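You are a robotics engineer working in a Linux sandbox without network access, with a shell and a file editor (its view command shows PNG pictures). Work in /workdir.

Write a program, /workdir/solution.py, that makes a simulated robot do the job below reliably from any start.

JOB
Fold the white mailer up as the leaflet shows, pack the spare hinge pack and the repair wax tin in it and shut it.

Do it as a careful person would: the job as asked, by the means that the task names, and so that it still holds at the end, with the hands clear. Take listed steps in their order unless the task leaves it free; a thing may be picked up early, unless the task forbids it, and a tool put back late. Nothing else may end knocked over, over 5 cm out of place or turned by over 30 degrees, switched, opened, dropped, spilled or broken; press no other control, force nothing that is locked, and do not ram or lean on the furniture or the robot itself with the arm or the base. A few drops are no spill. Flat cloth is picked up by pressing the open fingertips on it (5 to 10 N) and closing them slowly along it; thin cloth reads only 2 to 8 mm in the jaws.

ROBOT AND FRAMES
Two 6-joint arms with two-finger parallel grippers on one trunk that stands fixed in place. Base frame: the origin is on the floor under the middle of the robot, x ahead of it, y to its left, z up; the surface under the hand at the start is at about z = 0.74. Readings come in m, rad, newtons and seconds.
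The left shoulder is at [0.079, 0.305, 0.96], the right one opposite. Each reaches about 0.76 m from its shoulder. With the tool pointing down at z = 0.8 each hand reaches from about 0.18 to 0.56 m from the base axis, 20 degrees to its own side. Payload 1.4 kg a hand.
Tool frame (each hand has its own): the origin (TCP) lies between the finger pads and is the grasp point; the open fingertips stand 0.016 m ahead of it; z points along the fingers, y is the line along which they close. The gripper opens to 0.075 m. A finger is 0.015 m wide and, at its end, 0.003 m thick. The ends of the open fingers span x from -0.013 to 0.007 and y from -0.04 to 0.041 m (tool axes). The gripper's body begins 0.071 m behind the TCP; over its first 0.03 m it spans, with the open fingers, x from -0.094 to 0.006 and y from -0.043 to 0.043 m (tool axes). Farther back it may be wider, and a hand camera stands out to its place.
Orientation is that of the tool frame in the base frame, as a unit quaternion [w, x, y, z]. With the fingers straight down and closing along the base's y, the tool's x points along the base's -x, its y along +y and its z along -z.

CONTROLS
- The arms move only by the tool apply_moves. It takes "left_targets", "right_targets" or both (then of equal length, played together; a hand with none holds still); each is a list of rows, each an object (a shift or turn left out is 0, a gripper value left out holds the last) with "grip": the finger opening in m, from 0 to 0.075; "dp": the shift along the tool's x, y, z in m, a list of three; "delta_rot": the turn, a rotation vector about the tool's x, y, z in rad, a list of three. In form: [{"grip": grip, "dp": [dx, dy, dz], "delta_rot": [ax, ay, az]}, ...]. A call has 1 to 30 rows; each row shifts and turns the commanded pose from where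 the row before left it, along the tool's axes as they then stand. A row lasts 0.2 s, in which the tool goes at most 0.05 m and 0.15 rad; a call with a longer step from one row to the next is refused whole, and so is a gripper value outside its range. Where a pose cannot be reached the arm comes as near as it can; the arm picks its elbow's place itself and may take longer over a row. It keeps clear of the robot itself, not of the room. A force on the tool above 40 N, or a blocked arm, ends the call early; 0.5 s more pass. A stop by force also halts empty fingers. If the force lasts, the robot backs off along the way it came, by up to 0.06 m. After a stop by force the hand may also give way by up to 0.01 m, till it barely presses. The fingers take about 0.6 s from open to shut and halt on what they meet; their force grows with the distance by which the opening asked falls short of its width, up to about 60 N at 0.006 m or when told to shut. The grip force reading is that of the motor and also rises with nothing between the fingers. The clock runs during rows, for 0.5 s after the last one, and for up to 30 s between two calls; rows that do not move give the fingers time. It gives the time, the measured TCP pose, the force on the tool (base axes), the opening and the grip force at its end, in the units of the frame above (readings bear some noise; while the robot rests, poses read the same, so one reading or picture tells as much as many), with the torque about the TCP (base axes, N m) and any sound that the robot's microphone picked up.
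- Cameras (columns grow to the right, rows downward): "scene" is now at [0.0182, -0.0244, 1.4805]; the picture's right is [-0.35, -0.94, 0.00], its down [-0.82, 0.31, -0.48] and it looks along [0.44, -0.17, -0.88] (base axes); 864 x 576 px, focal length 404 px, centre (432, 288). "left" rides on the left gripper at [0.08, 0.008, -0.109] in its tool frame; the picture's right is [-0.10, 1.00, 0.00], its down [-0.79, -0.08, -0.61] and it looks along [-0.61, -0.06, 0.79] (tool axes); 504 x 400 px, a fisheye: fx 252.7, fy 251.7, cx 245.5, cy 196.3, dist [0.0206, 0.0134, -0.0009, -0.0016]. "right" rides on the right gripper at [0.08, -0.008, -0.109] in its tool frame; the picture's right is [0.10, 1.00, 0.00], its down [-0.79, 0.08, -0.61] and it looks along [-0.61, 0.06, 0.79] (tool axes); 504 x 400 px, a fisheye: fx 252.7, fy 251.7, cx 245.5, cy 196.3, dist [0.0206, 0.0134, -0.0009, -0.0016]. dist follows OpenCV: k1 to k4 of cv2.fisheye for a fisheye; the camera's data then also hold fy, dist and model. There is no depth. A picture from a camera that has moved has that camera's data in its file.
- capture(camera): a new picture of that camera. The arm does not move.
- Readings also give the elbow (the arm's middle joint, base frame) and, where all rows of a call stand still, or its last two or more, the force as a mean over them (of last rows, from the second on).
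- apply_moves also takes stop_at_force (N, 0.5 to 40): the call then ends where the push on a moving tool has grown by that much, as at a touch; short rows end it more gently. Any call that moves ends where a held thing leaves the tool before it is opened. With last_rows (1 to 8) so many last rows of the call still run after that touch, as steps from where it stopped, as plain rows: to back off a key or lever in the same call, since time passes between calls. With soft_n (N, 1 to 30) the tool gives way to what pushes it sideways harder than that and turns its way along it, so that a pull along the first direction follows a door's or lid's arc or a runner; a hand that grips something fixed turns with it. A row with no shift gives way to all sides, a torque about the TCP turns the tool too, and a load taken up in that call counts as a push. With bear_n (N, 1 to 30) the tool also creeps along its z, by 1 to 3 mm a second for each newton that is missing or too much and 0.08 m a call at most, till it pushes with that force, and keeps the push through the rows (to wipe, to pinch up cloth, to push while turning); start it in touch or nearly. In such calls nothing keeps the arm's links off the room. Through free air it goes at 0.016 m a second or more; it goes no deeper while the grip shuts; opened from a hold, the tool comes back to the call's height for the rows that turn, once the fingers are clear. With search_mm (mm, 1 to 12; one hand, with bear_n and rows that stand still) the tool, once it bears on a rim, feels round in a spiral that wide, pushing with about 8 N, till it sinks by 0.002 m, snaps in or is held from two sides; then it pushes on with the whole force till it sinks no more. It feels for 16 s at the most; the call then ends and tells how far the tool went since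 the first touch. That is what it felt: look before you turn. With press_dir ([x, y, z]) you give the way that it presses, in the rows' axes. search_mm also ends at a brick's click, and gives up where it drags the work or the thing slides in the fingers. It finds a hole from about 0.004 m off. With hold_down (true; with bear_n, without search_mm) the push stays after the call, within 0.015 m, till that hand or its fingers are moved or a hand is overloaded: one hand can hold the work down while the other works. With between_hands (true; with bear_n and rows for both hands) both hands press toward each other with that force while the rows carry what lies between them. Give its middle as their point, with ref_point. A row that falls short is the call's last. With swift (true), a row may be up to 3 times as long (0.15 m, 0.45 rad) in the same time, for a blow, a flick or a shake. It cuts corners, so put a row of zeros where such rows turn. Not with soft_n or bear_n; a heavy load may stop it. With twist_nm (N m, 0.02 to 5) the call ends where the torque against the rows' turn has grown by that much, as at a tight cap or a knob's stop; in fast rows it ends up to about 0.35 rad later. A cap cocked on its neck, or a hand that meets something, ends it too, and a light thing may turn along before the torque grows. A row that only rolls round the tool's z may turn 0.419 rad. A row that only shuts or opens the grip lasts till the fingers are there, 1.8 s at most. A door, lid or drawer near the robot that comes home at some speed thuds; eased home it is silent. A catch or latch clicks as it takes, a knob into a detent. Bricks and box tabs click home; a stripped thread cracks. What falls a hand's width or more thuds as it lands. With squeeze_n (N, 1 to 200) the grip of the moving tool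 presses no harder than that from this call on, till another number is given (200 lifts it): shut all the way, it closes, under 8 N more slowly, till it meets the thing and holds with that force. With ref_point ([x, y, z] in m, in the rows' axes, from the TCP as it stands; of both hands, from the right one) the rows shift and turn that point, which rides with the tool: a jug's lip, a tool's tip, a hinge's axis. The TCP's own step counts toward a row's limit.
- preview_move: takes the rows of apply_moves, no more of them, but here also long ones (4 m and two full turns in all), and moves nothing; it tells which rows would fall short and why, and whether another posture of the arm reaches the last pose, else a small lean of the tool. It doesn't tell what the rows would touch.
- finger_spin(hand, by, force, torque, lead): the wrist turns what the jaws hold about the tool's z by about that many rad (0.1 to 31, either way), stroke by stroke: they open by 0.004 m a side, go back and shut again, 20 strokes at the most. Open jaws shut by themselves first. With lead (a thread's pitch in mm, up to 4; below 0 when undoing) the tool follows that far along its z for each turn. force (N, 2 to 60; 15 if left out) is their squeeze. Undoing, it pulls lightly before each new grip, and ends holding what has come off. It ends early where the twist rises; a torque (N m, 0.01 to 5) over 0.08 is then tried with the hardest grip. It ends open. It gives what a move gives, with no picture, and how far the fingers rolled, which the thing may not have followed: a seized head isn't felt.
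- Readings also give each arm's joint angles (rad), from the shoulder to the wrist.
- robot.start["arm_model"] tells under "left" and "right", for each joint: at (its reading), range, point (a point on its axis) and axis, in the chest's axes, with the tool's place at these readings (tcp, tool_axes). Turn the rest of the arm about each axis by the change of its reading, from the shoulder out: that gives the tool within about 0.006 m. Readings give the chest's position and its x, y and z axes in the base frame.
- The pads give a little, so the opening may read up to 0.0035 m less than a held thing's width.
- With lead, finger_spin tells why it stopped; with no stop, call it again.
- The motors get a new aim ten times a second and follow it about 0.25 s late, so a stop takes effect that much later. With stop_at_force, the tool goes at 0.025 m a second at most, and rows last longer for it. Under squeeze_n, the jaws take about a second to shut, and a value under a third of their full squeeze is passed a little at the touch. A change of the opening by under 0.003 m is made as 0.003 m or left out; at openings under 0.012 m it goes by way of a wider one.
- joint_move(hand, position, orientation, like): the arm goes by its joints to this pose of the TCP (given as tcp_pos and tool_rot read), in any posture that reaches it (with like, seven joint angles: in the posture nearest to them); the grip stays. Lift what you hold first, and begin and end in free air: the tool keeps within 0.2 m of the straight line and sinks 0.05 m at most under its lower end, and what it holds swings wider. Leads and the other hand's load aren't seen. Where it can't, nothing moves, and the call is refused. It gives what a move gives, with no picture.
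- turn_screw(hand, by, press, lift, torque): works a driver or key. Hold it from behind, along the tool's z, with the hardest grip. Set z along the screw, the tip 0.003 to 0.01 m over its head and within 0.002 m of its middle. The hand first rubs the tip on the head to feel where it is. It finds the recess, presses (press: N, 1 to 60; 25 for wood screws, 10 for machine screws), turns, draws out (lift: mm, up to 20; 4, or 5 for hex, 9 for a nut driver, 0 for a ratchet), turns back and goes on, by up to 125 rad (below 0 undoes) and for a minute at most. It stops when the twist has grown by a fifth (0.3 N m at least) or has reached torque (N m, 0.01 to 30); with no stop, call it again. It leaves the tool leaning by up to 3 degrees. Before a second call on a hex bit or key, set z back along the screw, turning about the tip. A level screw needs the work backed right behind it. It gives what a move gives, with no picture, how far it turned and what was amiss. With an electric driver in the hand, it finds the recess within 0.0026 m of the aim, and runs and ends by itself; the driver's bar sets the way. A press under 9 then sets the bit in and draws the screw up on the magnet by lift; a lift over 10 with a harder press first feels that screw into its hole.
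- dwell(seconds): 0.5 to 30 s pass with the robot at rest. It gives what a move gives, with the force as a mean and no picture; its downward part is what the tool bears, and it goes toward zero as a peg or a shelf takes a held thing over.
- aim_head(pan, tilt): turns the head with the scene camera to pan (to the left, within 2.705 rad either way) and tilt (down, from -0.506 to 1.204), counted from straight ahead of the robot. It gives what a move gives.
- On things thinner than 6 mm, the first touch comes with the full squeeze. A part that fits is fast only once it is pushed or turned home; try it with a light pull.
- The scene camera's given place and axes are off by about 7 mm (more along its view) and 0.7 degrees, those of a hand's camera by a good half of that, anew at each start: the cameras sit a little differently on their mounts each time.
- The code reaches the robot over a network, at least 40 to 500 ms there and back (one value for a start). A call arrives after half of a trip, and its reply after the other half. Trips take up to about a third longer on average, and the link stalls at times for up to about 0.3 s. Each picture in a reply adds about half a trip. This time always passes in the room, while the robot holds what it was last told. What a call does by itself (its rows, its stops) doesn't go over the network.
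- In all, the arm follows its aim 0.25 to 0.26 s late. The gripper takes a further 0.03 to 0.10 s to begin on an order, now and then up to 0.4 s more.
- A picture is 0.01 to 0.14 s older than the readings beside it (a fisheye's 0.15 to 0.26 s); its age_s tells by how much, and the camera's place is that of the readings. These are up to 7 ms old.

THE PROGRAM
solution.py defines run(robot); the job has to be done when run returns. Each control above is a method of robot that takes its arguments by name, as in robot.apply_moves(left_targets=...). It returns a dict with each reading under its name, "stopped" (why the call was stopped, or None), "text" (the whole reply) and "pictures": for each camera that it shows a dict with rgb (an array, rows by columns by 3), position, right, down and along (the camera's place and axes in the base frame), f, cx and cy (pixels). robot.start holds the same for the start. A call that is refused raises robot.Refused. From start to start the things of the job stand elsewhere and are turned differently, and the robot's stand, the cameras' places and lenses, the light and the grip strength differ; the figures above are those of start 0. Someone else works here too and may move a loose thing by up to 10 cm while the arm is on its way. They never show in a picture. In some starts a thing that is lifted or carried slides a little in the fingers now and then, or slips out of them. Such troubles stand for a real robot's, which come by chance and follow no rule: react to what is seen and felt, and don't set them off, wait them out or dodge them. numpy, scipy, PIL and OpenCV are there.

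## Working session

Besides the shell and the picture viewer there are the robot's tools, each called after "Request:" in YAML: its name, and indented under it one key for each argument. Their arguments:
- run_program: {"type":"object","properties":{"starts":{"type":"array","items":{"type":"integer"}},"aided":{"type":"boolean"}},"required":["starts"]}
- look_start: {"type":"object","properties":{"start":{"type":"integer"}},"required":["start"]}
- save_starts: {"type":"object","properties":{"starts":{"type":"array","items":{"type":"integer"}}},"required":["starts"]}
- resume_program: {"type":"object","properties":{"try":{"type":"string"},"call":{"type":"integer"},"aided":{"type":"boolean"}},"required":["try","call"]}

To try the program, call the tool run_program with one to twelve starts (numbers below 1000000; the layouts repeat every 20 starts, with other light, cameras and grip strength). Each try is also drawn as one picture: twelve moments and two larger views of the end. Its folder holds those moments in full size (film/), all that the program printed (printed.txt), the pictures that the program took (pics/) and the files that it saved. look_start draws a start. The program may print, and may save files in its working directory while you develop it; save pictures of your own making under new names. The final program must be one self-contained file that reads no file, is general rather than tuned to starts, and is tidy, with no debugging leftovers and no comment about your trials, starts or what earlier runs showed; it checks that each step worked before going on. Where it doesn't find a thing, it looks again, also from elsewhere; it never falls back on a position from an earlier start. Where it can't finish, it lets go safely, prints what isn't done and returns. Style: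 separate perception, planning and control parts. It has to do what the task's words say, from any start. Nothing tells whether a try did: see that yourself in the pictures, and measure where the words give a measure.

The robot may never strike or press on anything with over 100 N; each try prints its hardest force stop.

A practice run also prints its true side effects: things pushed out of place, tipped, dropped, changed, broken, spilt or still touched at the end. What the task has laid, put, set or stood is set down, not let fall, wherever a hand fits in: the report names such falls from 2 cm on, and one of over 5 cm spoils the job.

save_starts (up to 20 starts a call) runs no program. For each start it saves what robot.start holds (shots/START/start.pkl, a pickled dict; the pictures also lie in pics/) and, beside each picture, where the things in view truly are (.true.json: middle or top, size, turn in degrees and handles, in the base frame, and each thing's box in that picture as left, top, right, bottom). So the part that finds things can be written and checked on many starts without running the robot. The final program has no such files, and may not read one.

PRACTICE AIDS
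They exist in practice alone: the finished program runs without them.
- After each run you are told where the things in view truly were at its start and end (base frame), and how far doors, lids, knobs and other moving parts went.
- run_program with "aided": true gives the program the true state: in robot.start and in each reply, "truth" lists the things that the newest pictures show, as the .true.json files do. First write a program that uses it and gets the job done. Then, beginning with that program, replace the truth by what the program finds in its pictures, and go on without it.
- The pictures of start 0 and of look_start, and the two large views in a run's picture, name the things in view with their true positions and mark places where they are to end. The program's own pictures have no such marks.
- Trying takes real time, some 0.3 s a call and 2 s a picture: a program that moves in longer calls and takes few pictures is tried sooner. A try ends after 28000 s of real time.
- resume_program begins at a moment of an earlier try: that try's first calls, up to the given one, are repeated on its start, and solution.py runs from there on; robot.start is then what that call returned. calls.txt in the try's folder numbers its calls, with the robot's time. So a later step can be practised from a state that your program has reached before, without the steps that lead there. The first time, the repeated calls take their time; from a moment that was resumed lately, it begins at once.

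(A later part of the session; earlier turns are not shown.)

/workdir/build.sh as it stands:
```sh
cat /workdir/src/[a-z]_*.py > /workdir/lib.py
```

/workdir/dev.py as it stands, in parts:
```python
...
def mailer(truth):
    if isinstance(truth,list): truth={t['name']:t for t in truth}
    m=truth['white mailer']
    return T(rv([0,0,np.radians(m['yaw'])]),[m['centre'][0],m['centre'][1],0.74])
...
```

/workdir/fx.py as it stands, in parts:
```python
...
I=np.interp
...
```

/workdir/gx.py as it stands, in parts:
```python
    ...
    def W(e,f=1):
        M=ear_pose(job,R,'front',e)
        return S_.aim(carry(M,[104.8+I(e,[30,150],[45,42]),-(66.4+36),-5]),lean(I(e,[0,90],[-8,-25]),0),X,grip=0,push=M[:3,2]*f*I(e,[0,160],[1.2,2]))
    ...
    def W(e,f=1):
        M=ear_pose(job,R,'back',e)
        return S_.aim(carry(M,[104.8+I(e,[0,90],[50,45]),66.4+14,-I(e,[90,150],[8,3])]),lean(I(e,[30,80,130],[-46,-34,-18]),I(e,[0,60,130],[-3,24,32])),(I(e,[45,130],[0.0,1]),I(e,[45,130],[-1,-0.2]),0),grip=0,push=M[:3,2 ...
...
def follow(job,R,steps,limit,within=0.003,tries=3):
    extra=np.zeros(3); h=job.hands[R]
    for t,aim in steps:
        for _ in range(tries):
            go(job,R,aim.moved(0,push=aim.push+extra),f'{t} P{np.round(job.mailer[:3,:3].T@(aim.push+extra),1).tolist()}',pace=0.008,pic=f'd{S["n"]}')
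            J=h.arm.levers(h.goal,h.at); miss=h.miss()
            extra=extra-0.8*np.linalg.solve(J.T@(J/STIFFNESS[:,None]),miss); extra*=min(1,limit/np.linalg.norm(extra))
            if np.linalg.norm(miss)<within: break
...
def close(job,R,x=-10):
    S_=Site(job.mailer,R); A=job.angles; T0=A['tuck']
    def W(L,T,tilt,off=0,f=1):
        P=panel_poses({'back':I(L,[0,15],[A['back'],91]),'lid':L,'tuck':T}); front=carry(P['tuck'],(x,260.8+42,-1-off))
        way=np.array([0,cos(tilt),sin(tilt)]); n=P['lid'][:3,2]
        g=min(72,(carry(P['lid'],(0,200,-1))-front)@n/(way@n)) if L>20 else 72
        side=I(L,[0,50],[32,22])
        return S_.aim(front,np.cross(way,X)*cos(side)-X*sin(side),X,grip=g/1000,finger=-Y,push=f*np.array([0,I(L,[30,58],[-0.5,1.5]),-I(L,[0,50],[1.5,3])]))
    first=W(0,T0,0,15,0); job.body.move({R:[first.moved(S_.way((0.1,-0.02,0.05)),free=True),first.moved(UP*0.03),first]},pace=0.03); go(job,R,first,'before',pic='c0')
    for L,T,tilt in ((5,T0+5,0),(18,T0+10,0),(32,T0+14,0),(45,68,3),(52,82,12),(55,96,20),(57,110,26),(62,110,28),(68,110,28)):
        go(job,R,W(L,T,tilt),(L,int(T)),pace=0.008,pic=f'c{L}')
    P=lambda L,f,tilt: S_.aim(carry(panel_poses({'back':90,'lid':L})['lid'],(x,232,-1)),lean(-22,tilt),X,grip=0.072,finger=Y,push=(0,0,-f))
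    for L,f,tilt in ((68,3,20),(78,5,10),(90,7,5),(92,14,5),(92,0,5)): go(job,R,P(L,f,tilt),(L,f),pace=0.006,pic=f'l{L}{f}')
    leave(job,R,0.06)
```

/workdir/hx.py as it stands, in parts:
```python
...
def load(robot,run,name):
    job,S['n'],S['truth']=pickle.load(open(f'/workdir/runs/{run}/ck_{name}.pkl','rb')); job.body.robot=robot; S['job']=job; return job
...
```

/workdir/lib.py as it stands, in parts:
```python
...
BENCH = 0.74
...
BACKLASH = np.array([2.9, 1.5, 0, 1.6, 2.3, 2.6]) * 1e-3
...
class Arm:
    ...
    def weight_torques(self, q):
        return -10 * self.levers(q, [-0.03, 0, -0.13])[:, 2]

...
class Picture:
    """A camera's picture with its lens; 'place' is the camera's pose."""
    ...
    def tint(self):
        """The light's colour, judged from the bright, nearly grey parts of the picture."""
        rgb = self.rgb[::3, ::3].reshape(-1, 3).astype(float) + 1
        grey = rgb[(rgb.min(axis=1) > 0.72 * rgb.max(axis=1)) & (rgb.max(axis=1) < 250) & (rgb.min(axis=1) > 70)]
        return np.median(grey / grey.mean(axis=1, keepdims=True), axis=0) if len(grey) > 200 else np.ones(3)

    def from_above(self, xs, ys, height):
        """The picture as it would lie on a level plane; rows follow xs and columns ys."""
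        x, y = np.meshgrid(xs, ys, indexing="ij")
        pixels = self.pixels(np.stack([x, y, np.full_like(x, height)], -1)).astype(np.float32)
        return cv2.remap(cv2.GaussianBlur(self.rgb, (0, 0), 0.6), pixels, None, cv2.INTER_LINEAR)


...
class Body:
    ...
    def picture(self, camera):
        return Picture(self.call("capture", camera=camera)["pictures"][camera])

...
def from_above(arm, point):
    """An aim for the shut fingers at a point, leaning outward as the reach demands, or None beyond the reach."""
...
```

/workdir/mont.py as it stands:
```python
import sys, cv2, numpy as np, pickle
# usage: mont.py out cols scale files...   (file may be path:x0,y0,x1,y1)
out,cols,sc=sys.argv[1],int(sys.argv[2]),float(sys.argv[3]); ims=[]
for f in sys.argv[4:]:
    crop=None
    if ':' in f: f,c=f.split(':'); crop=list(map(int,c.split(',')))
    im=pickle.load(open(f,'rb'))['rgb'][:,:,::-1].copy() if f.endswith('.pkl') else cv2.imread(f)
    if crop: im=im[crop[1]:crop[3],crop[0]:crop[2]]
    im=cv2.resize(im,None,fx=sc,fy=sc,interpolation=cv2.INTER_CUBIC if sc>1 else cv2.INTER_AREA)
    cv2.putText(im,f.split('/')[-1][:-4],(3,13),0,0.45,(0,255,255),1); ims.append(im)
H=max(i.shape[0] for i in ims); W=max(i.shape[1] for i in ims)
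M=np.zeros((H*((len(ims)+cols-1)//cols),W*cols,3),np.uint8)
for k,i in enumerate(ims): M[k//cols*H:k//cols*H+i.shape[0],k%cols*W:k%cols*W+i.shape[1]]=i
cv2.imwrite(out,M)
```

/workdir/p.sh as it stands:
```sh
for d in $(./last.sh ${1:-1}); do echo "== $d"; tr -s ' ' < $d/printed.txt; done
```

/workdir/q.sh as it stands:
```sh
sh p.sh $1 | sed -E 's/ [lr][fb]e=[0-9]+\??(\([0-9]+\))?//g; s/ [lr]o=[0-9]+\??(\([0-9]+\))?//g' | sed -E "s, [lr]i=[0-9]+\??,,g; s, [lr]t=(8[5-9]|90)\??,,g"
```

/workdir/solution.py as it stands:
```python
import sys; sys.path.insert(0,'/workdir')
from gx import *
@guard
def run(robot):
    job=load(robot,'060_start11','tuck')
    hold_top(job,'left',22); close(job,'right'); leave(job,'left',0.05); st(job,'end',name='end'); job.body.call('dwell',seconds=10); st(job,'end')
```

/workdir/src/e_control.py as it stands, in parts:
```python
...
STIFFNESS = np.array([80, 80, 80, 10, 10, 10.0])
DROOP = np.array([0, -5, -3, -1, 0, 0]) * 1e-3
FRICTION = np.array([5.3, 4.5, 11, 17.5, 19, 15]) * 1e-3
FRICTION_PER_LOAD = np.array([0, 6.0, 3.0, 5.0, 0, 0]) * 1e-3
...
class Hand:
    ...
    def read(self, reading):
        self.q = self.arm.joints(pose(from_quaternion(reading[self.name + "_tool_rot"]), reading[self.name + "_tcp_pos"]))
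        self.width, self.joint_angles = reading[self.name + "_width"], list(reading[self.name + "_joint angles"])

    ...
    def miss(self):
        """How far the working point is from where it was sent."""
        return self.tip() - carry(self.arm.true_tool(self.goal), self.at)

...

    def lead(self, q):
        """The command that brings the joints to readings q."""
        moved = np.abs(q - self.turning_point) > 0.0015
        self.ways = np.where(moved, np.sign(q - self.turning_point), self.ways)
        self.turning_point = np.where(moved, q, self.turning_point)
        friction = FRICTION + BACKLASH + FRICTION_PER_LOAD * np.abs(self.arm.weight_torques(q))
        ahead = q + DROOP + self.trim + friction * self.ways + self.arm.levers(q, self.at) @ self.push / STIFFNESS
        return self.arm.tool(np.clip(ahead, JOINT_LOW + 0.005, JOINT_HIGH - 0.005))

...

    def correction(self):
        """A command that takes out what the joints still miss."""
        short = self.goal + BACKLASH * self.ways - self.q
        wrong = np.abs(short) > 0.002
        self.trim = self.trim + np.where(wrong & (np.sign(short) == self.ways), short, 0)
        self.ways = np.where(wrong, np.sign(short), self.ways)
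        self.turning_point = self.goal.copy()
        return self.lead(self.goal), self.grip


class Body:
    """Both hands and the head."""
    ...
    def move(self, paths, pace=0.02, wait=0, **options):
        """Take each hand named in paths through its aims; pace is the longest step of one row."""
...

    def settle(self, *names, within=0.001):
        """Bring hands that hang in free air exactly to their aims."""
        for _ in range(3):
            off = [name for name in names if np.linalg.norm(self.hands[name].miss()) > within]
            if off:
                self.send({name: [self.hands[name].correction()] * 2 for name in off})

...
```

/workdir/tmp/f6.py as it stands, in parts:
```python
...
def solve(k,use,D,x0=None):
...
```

```bash
cd /workdir; python - <<'E'
s=open('src/e_control.py').read()
s=s.replace('''        friction = FRICTION + BACKLASH + FRICTION_PER_LOAD * np.abs(self.arm.weight_torques(q))
        ahead = q + DROOP + self.trim + friction * self.ways + self.arm.levers(q, self.at) @ self.push / STIFFNESS
''','''        ahead = q + DROOP + self.trim + self.friction(q) * self.ways + self.arm.levers(q, self.at) @ self.push / STIFFNESS
''')
s=s.replace('''    def lead(self, q):''','''    def friction(self, q):
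        return FRICTION + BACKLASH + FRICTION_PER_LOAD * np.abs(self.arm.weight_torques(q))

    def lead(self, q):''')
s=s.replace('''    def correction(self):''','''    def take_up_load(self, before, limit):
        """From how the joints came from 'before' toward their goal, add the load that they met, up to limit (N)."""
        went = np.where(np.abs(self.q - before) > 0.002, np.sign(self.q - before), 0)
        short = self.goal + BACKLASH * self.ways - self.q
        sliding = short + self.friction(self.q) * (self.ways - went)
        self.trim = self.trim + np.where(went != 0, sliding, np.where(np.sign(short) == self.ways, short, 0))
        levers = self.arm.levers(self.goal, self.at)
        force = np.linalg.solve(levers.T @ (levers / STIFFNESS[:, None]), levers.T @ self.trim)
        self.trim = self.trim * min(1, limit / (np.linalg.norm(force) + 1e-9))
        self.ways, self.turning_point = np.where(went != 0, went, self.ways), self.q.copy()

    def correction(self):''')
s=s.replace('''    def settle(self, *names''','''    def follow(self, name, aims, limit, within=0.004):
        """Take a hand through its aims against a load that isn't known, pushing up to limit (N) beyond the plan."""
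        hand = self.hands[name]
        for aim in aims:
            for _ in range(3):
                before = hand.q
                self.move({name: aim}, pace=0.008, wait=1)
                hand.take_up_load(before, limit)
                if np.linalg.norm(hand.miss()) < within:
                    break

    def settle(self, *names''')
open('src/e_control.py','w').write(s)
s=open('gx.py').read()
s=s.replace("""        go(job,R,W(L,T,tilt),(L,int(T)),pace=0.008,pic=f'c{L}')""","""        n=S['n']; job.body.follow(R,[W(L,T,tilt)],6); h=job.hands[R]; J=h.arm.levers(h.goal,h.at)
        st(job,f"{L},{T:.0f} n{S['n']-n} P{np.round(job.mailer[:3,:3].T@(h.push+np.linalg.solve(J.T@(J/STIFFNESS[:,None]),J.T@h.trim)),1)}",name=f'c{L}',only=R)""")
s=s.replace("I(L,[30,58],[-0.5,1.5]),-I(L,[0,50],[1.5,3])","I(L,[20,45,57],[-0.8,1,3]),-I(L,[0,45],[1.5,2])")
s=s.replace("(45,68,3),(52,82,12),(55,96,20),(57,110,26),(62,110,28),(68,110,28))","(42,66,2),(48,75,7),(52,86,13),(54,98,20),(56,110,26),(60,111,27),(64,111,28),(68,110,28))")
s=s.replace("""    for L,f,tilt in ((68,3,20),(78,5,10),(90,7,5),(92,14,5),(92,0,5)): go""","""    job.hands[R].trim*=0
    for L,f,tilt in ((68,3,20),(78,4,10),(90,5,5),(92,12,5),(92,0,5)): go""")
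open('gx.py','w').write(s)
E
sh build.sh; sed -i "s/job.body.call('dwell',seconds=10); st(job,'end')/job.park(); st(job,'end',name='end2')/" solution.py
```

```text
(no output)
```

Request:
resume_program:
  try: "060_start11"
  call: 597
  aided: true

```text
start 11: the program ran to its end; ended at 1173 s after 49 calls; force stops 0; side effects: none; picture: runs/063_start11/film.png
truly, at the start (base frame, m): white mailer middle [0.395, 0.06, 0.741], turned -97.0 degrees; spare hinge pack middle [0.352, 0.373, 0.75], turned -128.0 degrees; white mailer inside top [0.399, 0.06, 0.743], turned -97.0 degrees; repair wax tin middle [0.491, -0.223, 0.749], turned -63.0 degrees; white mailer left front ear middle [0.315, 0.207, 0.741], turned to -0.0 degrees (shut 90.0, open 0.0); white mailer front wall middle [0.297, 0.073, 0.741], turned to 0.0 degrees (shut 90.0, open 0.0); white mailer left outer wall middle [0.413, 0.2, 0.741], turned to 0.0 degrees (shut 90.0, open 0.0); white mailer left wall top middle [0.418, 0.236, 0.741], turned to 0.0 degrees (shut 90.0, open 0.0); white mailer left inner wall middle [0.422, 0.271, 0.741], turned to 0.0 degrees (shut 90.0, open 0.0); white mailer left back ear middle [0.509, 0.181, 0.741], turned to 0.0 degrees (shut 90.0, open 0.0); white mailer right front ear middle [0.28, -0.061, 0.741], turned to -0.0 degrees (shut 90.0, open 0.0); white mailer back wall middle [0.493, 0.048, 0.741], turned to -0.0 degrees (shut 90.0, open 0.0); white mailer right outer wall middle [0.376, -0.079, 0.741], turned to 0.0 degrees (shut 90.0, open 0.0); white mailer right inner wall middle [0.367, -0.15, 0.741], turned to 0.0 degrees (shut 90.0, open 0.0); white mailer right wall top middle [0.372, -0.115, 0.741], turned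 to 0.0 degrees (shut 90.0, open 0.0); white mailer right back ear middle [0.474, -0.086, 0.741], turned to 0.0 degrees (shut 90.0, open 0.0)
truly, at the end (base frame, m): white mailer middle [0.393, -0.007, 0.741], turned -95.0 degrees; white mailer right wall top middle [0.384, -0.112, 0.807], turned to 89.2 degrees (shut 90.0, open 0.0)
truly, parts that move: white mailer left front ear turns from 90 (shut) to 0 (open) degrees: -0 at the start, -0 to -0 on the way, -0 at the end; white mailer front wall turns from 90 (shut) to 0 (open) degrees: 0 at the start, 0 to 89.5 on the way, 89.4 at the end; white mailer left outer wall turns from 90 (shut) to 0 (open) degrees: 0 at the start, 0 to 90.4 on the way, 89.6 at the end; white mailer left wall top turns from 90 (shut) to 0 (open) degrees: 0 at the start, 0 to 88.6 on the way, 88.5 at the end; white mailer left inner wall turns from 90 (shut) to 0 (open) degrees: 0 at the start, 0 to 90.8 on the way, 90.8 at the end; white mailer left back ear turns from 90 (shut) to 0 (open) degrees: 0 at the start, 0 to 0 on the way, 0 at the end; white mailer right front ear turns from 90 (shut) to 0 (open) degrees: -0 at the start, -0 to -0 on the way, -0 at the end; white mailer back wall turns from 90 (shut) to 0 (open) degrees: -0 at the start, -0 to 91.2 on the way, 90.7 at the end
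```

```bash
cd /workdir; sh q.sh
```

```text
== /workdir/runs/063_start11
601 hold F[-5.7,-6.7,27.3] L[-111,-15,67]m[-5,-4,-1] | F=90 B=89 T=45 lw=93 rw=93 @393,-6,741,-95
605 before F[-4.7,7.5,3.1] R[-12,50,235]m[-2,0,-2]w72.5 | F=90 B=89 T=45 lw=93 rw=93 @393,-6,741,-95
608 5,51 n2 P[-0.8 -0.6 -1.3] R[-8,22,221]m[2,0,0]w72.5 | F=90 B=91 L=7 T=50 lw=93 rw=93 @393,-6,741,-95
610 18,56 n1 P[-0.7 -1.1 -1.5] R[-11,-13,203]m[-1,3,0]w72.5 | F=90 B=91 L=7 T=57 lw=93 rw=93 @393,-6,741,-95
612 32,60 n1 P[-0.5 -0.8 -1.8] R[-12,-44,177]m[-2,3,1]w44.7 | F=90 B=91 L=7? T=64 lw=93 rw=93 @393,-7,741,-95
614 42,66 n1 P[-0.4 0.3 -2.3] R[-11,-66,151]m[-1,-2,1]w53.8 | F=90 B=91 L=44 T=63 lw=93? rw=93 @393,-7,741,-95
617 48,75 n2 P[-0.3 2.4 -3.3] R[-11,-72,130]m[-1,-3,0]w57.1 | F=90 B=91 L=50 T=71 lw=93? rw=93? @393,-7,741,-95
619 52,86 n1 P[-0.4 3.5 -3.5] R[-9,-69,114]m[1,-2,0]w56.9 | F=90 B=91 L=55 T=81 lw=93? rw=93? @393,-7,741,-95
621 54,98 n1 P[-0.1 3.9 -2.5] R[-9,-64,102]m[1,-2,-2]w54.4 | F=90 B=91 L=59 T=93 lw=93? rw=93? @393,-7,741,-95
623 56,110 n1 P[-0.1 4. -2.2] R[-9,-55,96]m[1,1,0]w51.4 | F=90 B=90 L=60 T=108 lw=93? rw=93? @393,-7,741,-95
625 60,111 n1 P[-0.6 4.2 -3. ] R[-9,-54,90]m[1,2,2]w51.4 | F=90 B=90 L=63 T=111 lw=93? rw=93? @393,-7,741,-95
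627 64,111 n1 P[-0.3 3.4 -2.1] R[-10,-55,79]m[0,2,0]w54.6 | F=90 B=90 L=67 T=110 lw=93? rw=93? @393,-7,741,-95
629 68,110 n1 P[-0.2 2.8 -1.7] R[-9,-57,71]m[1,2,0]w57.8 | F=90 B=90 L=71 T=108 lw=93? rw=93? @393,-7,741,-95
631 (68,3) F[0.1,1.7,-1.9] R[-6,-24,102]m[4,2,-4]w69.9 | F=89 B=90 L=71 T=102 lw=93? rw=93? @393,-7,741,-95
633 (78,4) F[2.7,-1.3,2.7] R[-6,-29,87]m[4,2,-3]w69.9 | F=89 B=91 L=80 T=98 lw=93? rw=93? @393,-7,741,-95
635 (90,5) F[4.3,-3.2,6.8] R[-4,-35,67]m[6,-1,-2]w69.9 | F=89 B=91 L=91 T=98 lw=93? rw=93? @393,-7,741,-95
637 (92,12) F[0.8,-1.4,17.3] R[-3,-37,65]m[7,-2,0]w69.7 | F=89 B=91 L=91 T=98? lw=93? rw=93? @393,-7,741,-95
639 (92,0) F[2.7,-1.0,9.8] R[-4,-35,68]m[6,-1,2]w69.7 | F=89 B=91 L=91 T=98? lw=93? rw=93? @393,-7,741,-95
644 end | F=89? B=91? L=91? T=98? lw=93? rw=93? @393,-7,741,-95
646 end | F=89? B=91? L=91? T=98? lw=93? rw=93? @393,-7,741,-95
 
```

```bash
cd /workdir
ls runs/063_start11 runs/063_start11/film | tr '\n' ' '; python - <<'E'
import pickle
d=pickle.load(open('/workdir/runs/063_start11/end2.pkl','rb')); print([ (k,v['n'],v.get('now')) for k,v in d['truth'].items()])
E
python mont.py tmp/m.png 3 2 runs/063_start11/c56.pkl:320,130,570,330 runs/063_start11/l9212.pkl:320,130,570,330 runs/063_start11/end2.pkl:320,130,570,330
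```

```text
runs/063_start11: c0.pkl c18.pkl c32.pkl c42.pkl c48.pkl c5.pkl c52.pkl c54.pkl c56.pkl c60.pkl c64.pkl c68.pkl calls.txt end.pkl end2.pkl film film.png l683.pkl l784.pkl l905.pkl l920.pkl l9212.pkl pics printed.txt solution.py  runs/063_start11/film: 00_1098s.png 01_1118s.png 02_1125s.png 03_1131s.png 04_1136s.png 05_1140s.png 06_1142s.png 07_1146s.png 08_1151s.png 09_1155s.png 10_1172s.png 11_1173s.png [('white mailer', 646, None), ('spare hinge pack', 614, None), ('inside', 612, None), ('repair wax tin', 612, None), ('left front ear', 455, 89.6), ('left inner wall', 639, 90.8), ('left wall top', 639, 88.5), ('left outer wall', 639, 90.4), ('right inner wall', 621, 90.2), ('right wall top', 646, 89.2), ('right outer wall', 639, 89.6), ('right back ear', 412, 89.6), ('right front ear', 595, 89.6), ('right lid wing', 612, 92.8), ('back wall', 639, 90.8), ('front wall', 639, 89.4), ('lid', 639, 91.3), ('tuck flap', 633, 97.6), ('left back ear', 408, 90.8), ('left lid wing', 610, 93.0)]
```

View /workdir/tmp/m.png

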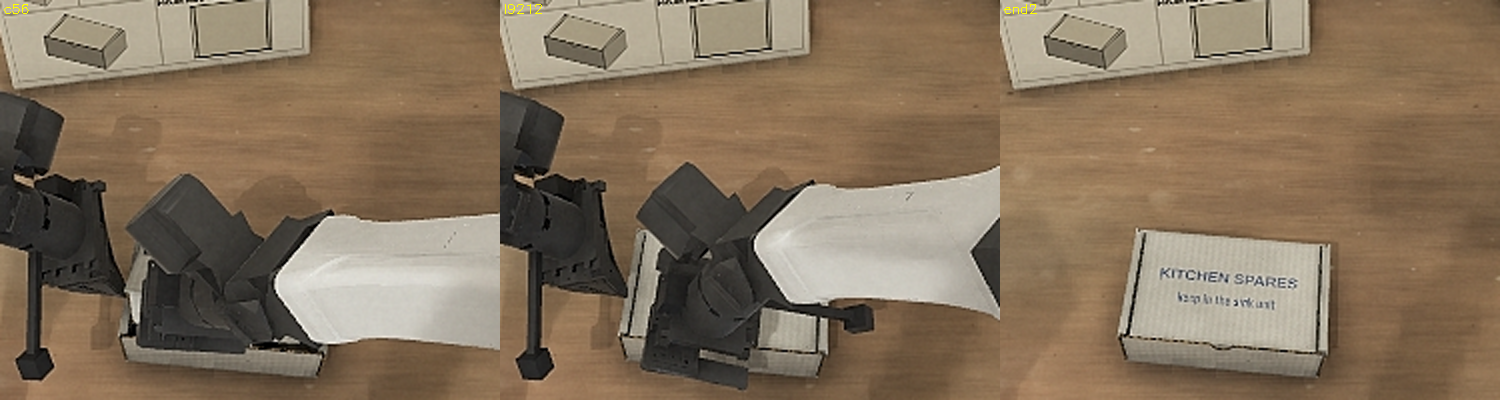

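View /workdir/runs/063_start11/film.png

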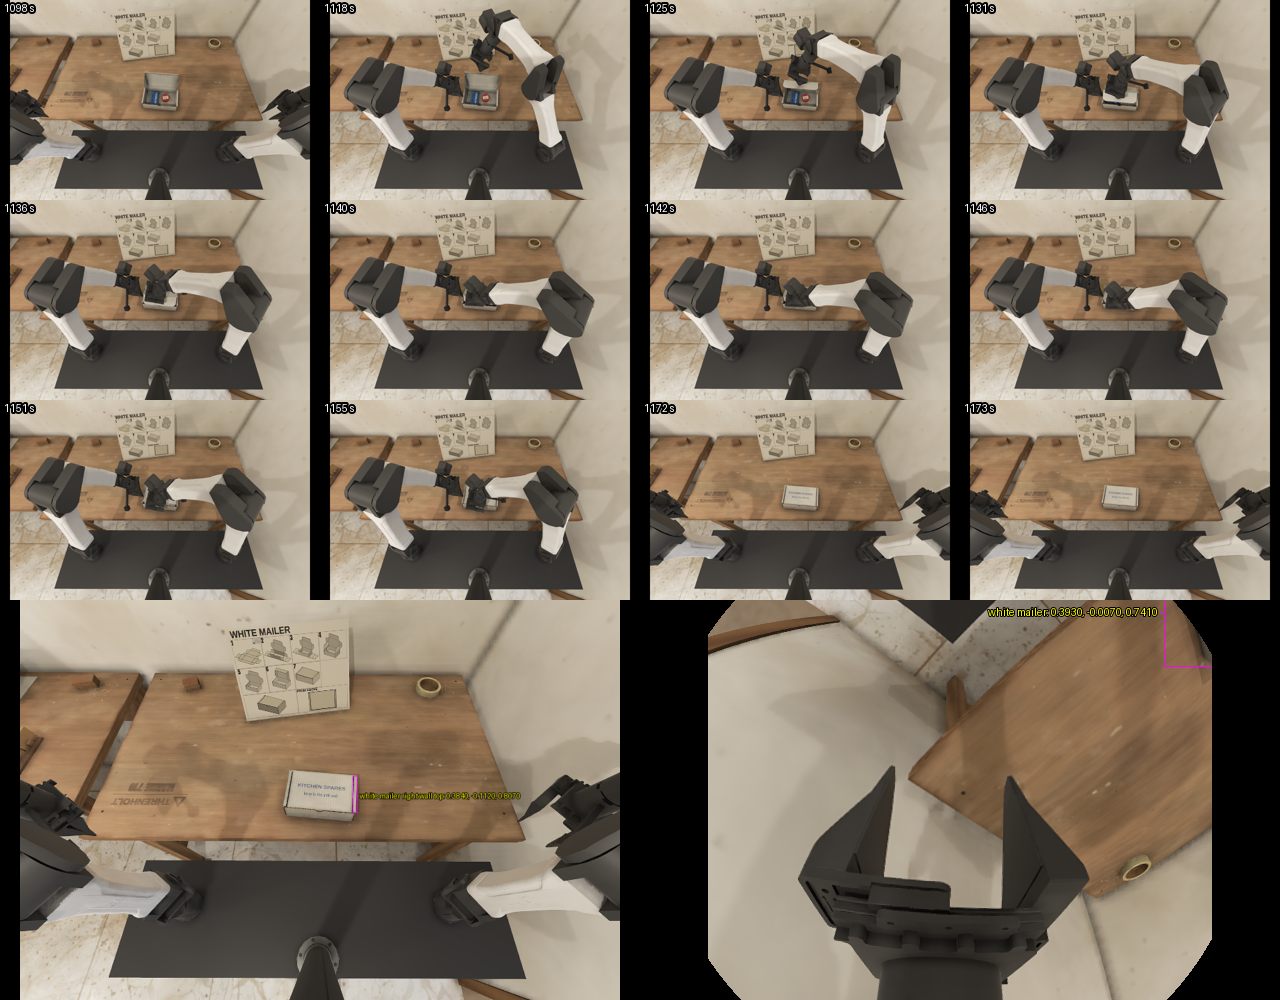

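```bash
cd /workdir
cat > tmp/c1.py <<'E'
import sys,pickle,glob; sys.path.insert(0,'/workdir')
from lib import *
def cardness(P):
    chroma=lambda rgb: np.log((rgb[...,2]+8.0)/(rgb[...,0]+8.0))
    bench=np.median(chroma(P.from_above(np.arange(0.28,0.66,0.005),np.arange(-0.5,0.5,0.005),BENCH)))
    card=chroma(200*P.tint())
    return np.clip(3*(gaussian_filter(chroma(P.rgb),0.6)-(card+bench)/2)/(card-bench),-1,1),bench,card
ims=[]
for i in range(20):
    P=Picture(pickle.load(open(f'/workdir/shots/{i}/start.pkl','rb'))['pictures']['scene']); c,b,k=cardness(P); print(i,round(b,2),round(k,2),end='; ')
    if i%2==0: ims.append(cv2.resize(np.hstack([P.rgb[...,::-1],np.repeat((c*127+128).astype(np.uint8)[...,None],3,2)]),None,fx=.3,fy=.3,interpolation=cv2.INTER_AREA))
fs=sorted(glob.glob('/workdir/runs/0[4-6]*/m[0-9]*.pkl')); print(len(fs))
o=[]
for f in (fs[2],fs[8],fs[-1]):
    P=Picture(pickle.load(open(f,'rb'))); c,b,k=cardness(P)
    ridge=1-P.blue/cv2.morphologyEx(P.blue,cv2.MORPH_CLOSE,np.ones((5,5)))
    g=lambda a: np.repeat(np.clip(a,0,255).astype(np.uint8)[...,None],3,2)
    o.append(np.vstack([a[130:340,280:590] for a in (P.rgb[...,::-1],g(c*127+128),g(ridge*500))]))
cv2.imwrite('/workdir/tmp/m.png',cv2.resize(np.hstack(o),None,fx=1.5,fy=1.5))
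cv2.imwrite('/workdir/tmp/m2.png',np.vstack([np.hstack(ims[k:k+2]) for k in range(0,10,2)]))
E
python tmp/c1.py
```

```text
0 -0.35 -0.16; 1 -0.08 -0.1; 2 -0.15 -0.09; 3 -0.06 -0.01; 4 -0.1 -0.11; 5 -0.32 -0.07; 6 -0.46 -0.16; 7 0.02 0.03; 8 -0.26 -0.06; 9 -0.12 -0.08; 10 -0.35 -0.07; 11 -0.32 -0.13; 12 -0.25 -0.03; 13 -0.39 -0.07; 14 -0.18 -0.17; 15 -0.31 -0.11; 16 -0.04 -0.04; 17 -0.31 -0.2; 18 -0.25 -0.22; 19 -0.08 -0.03; 19
```

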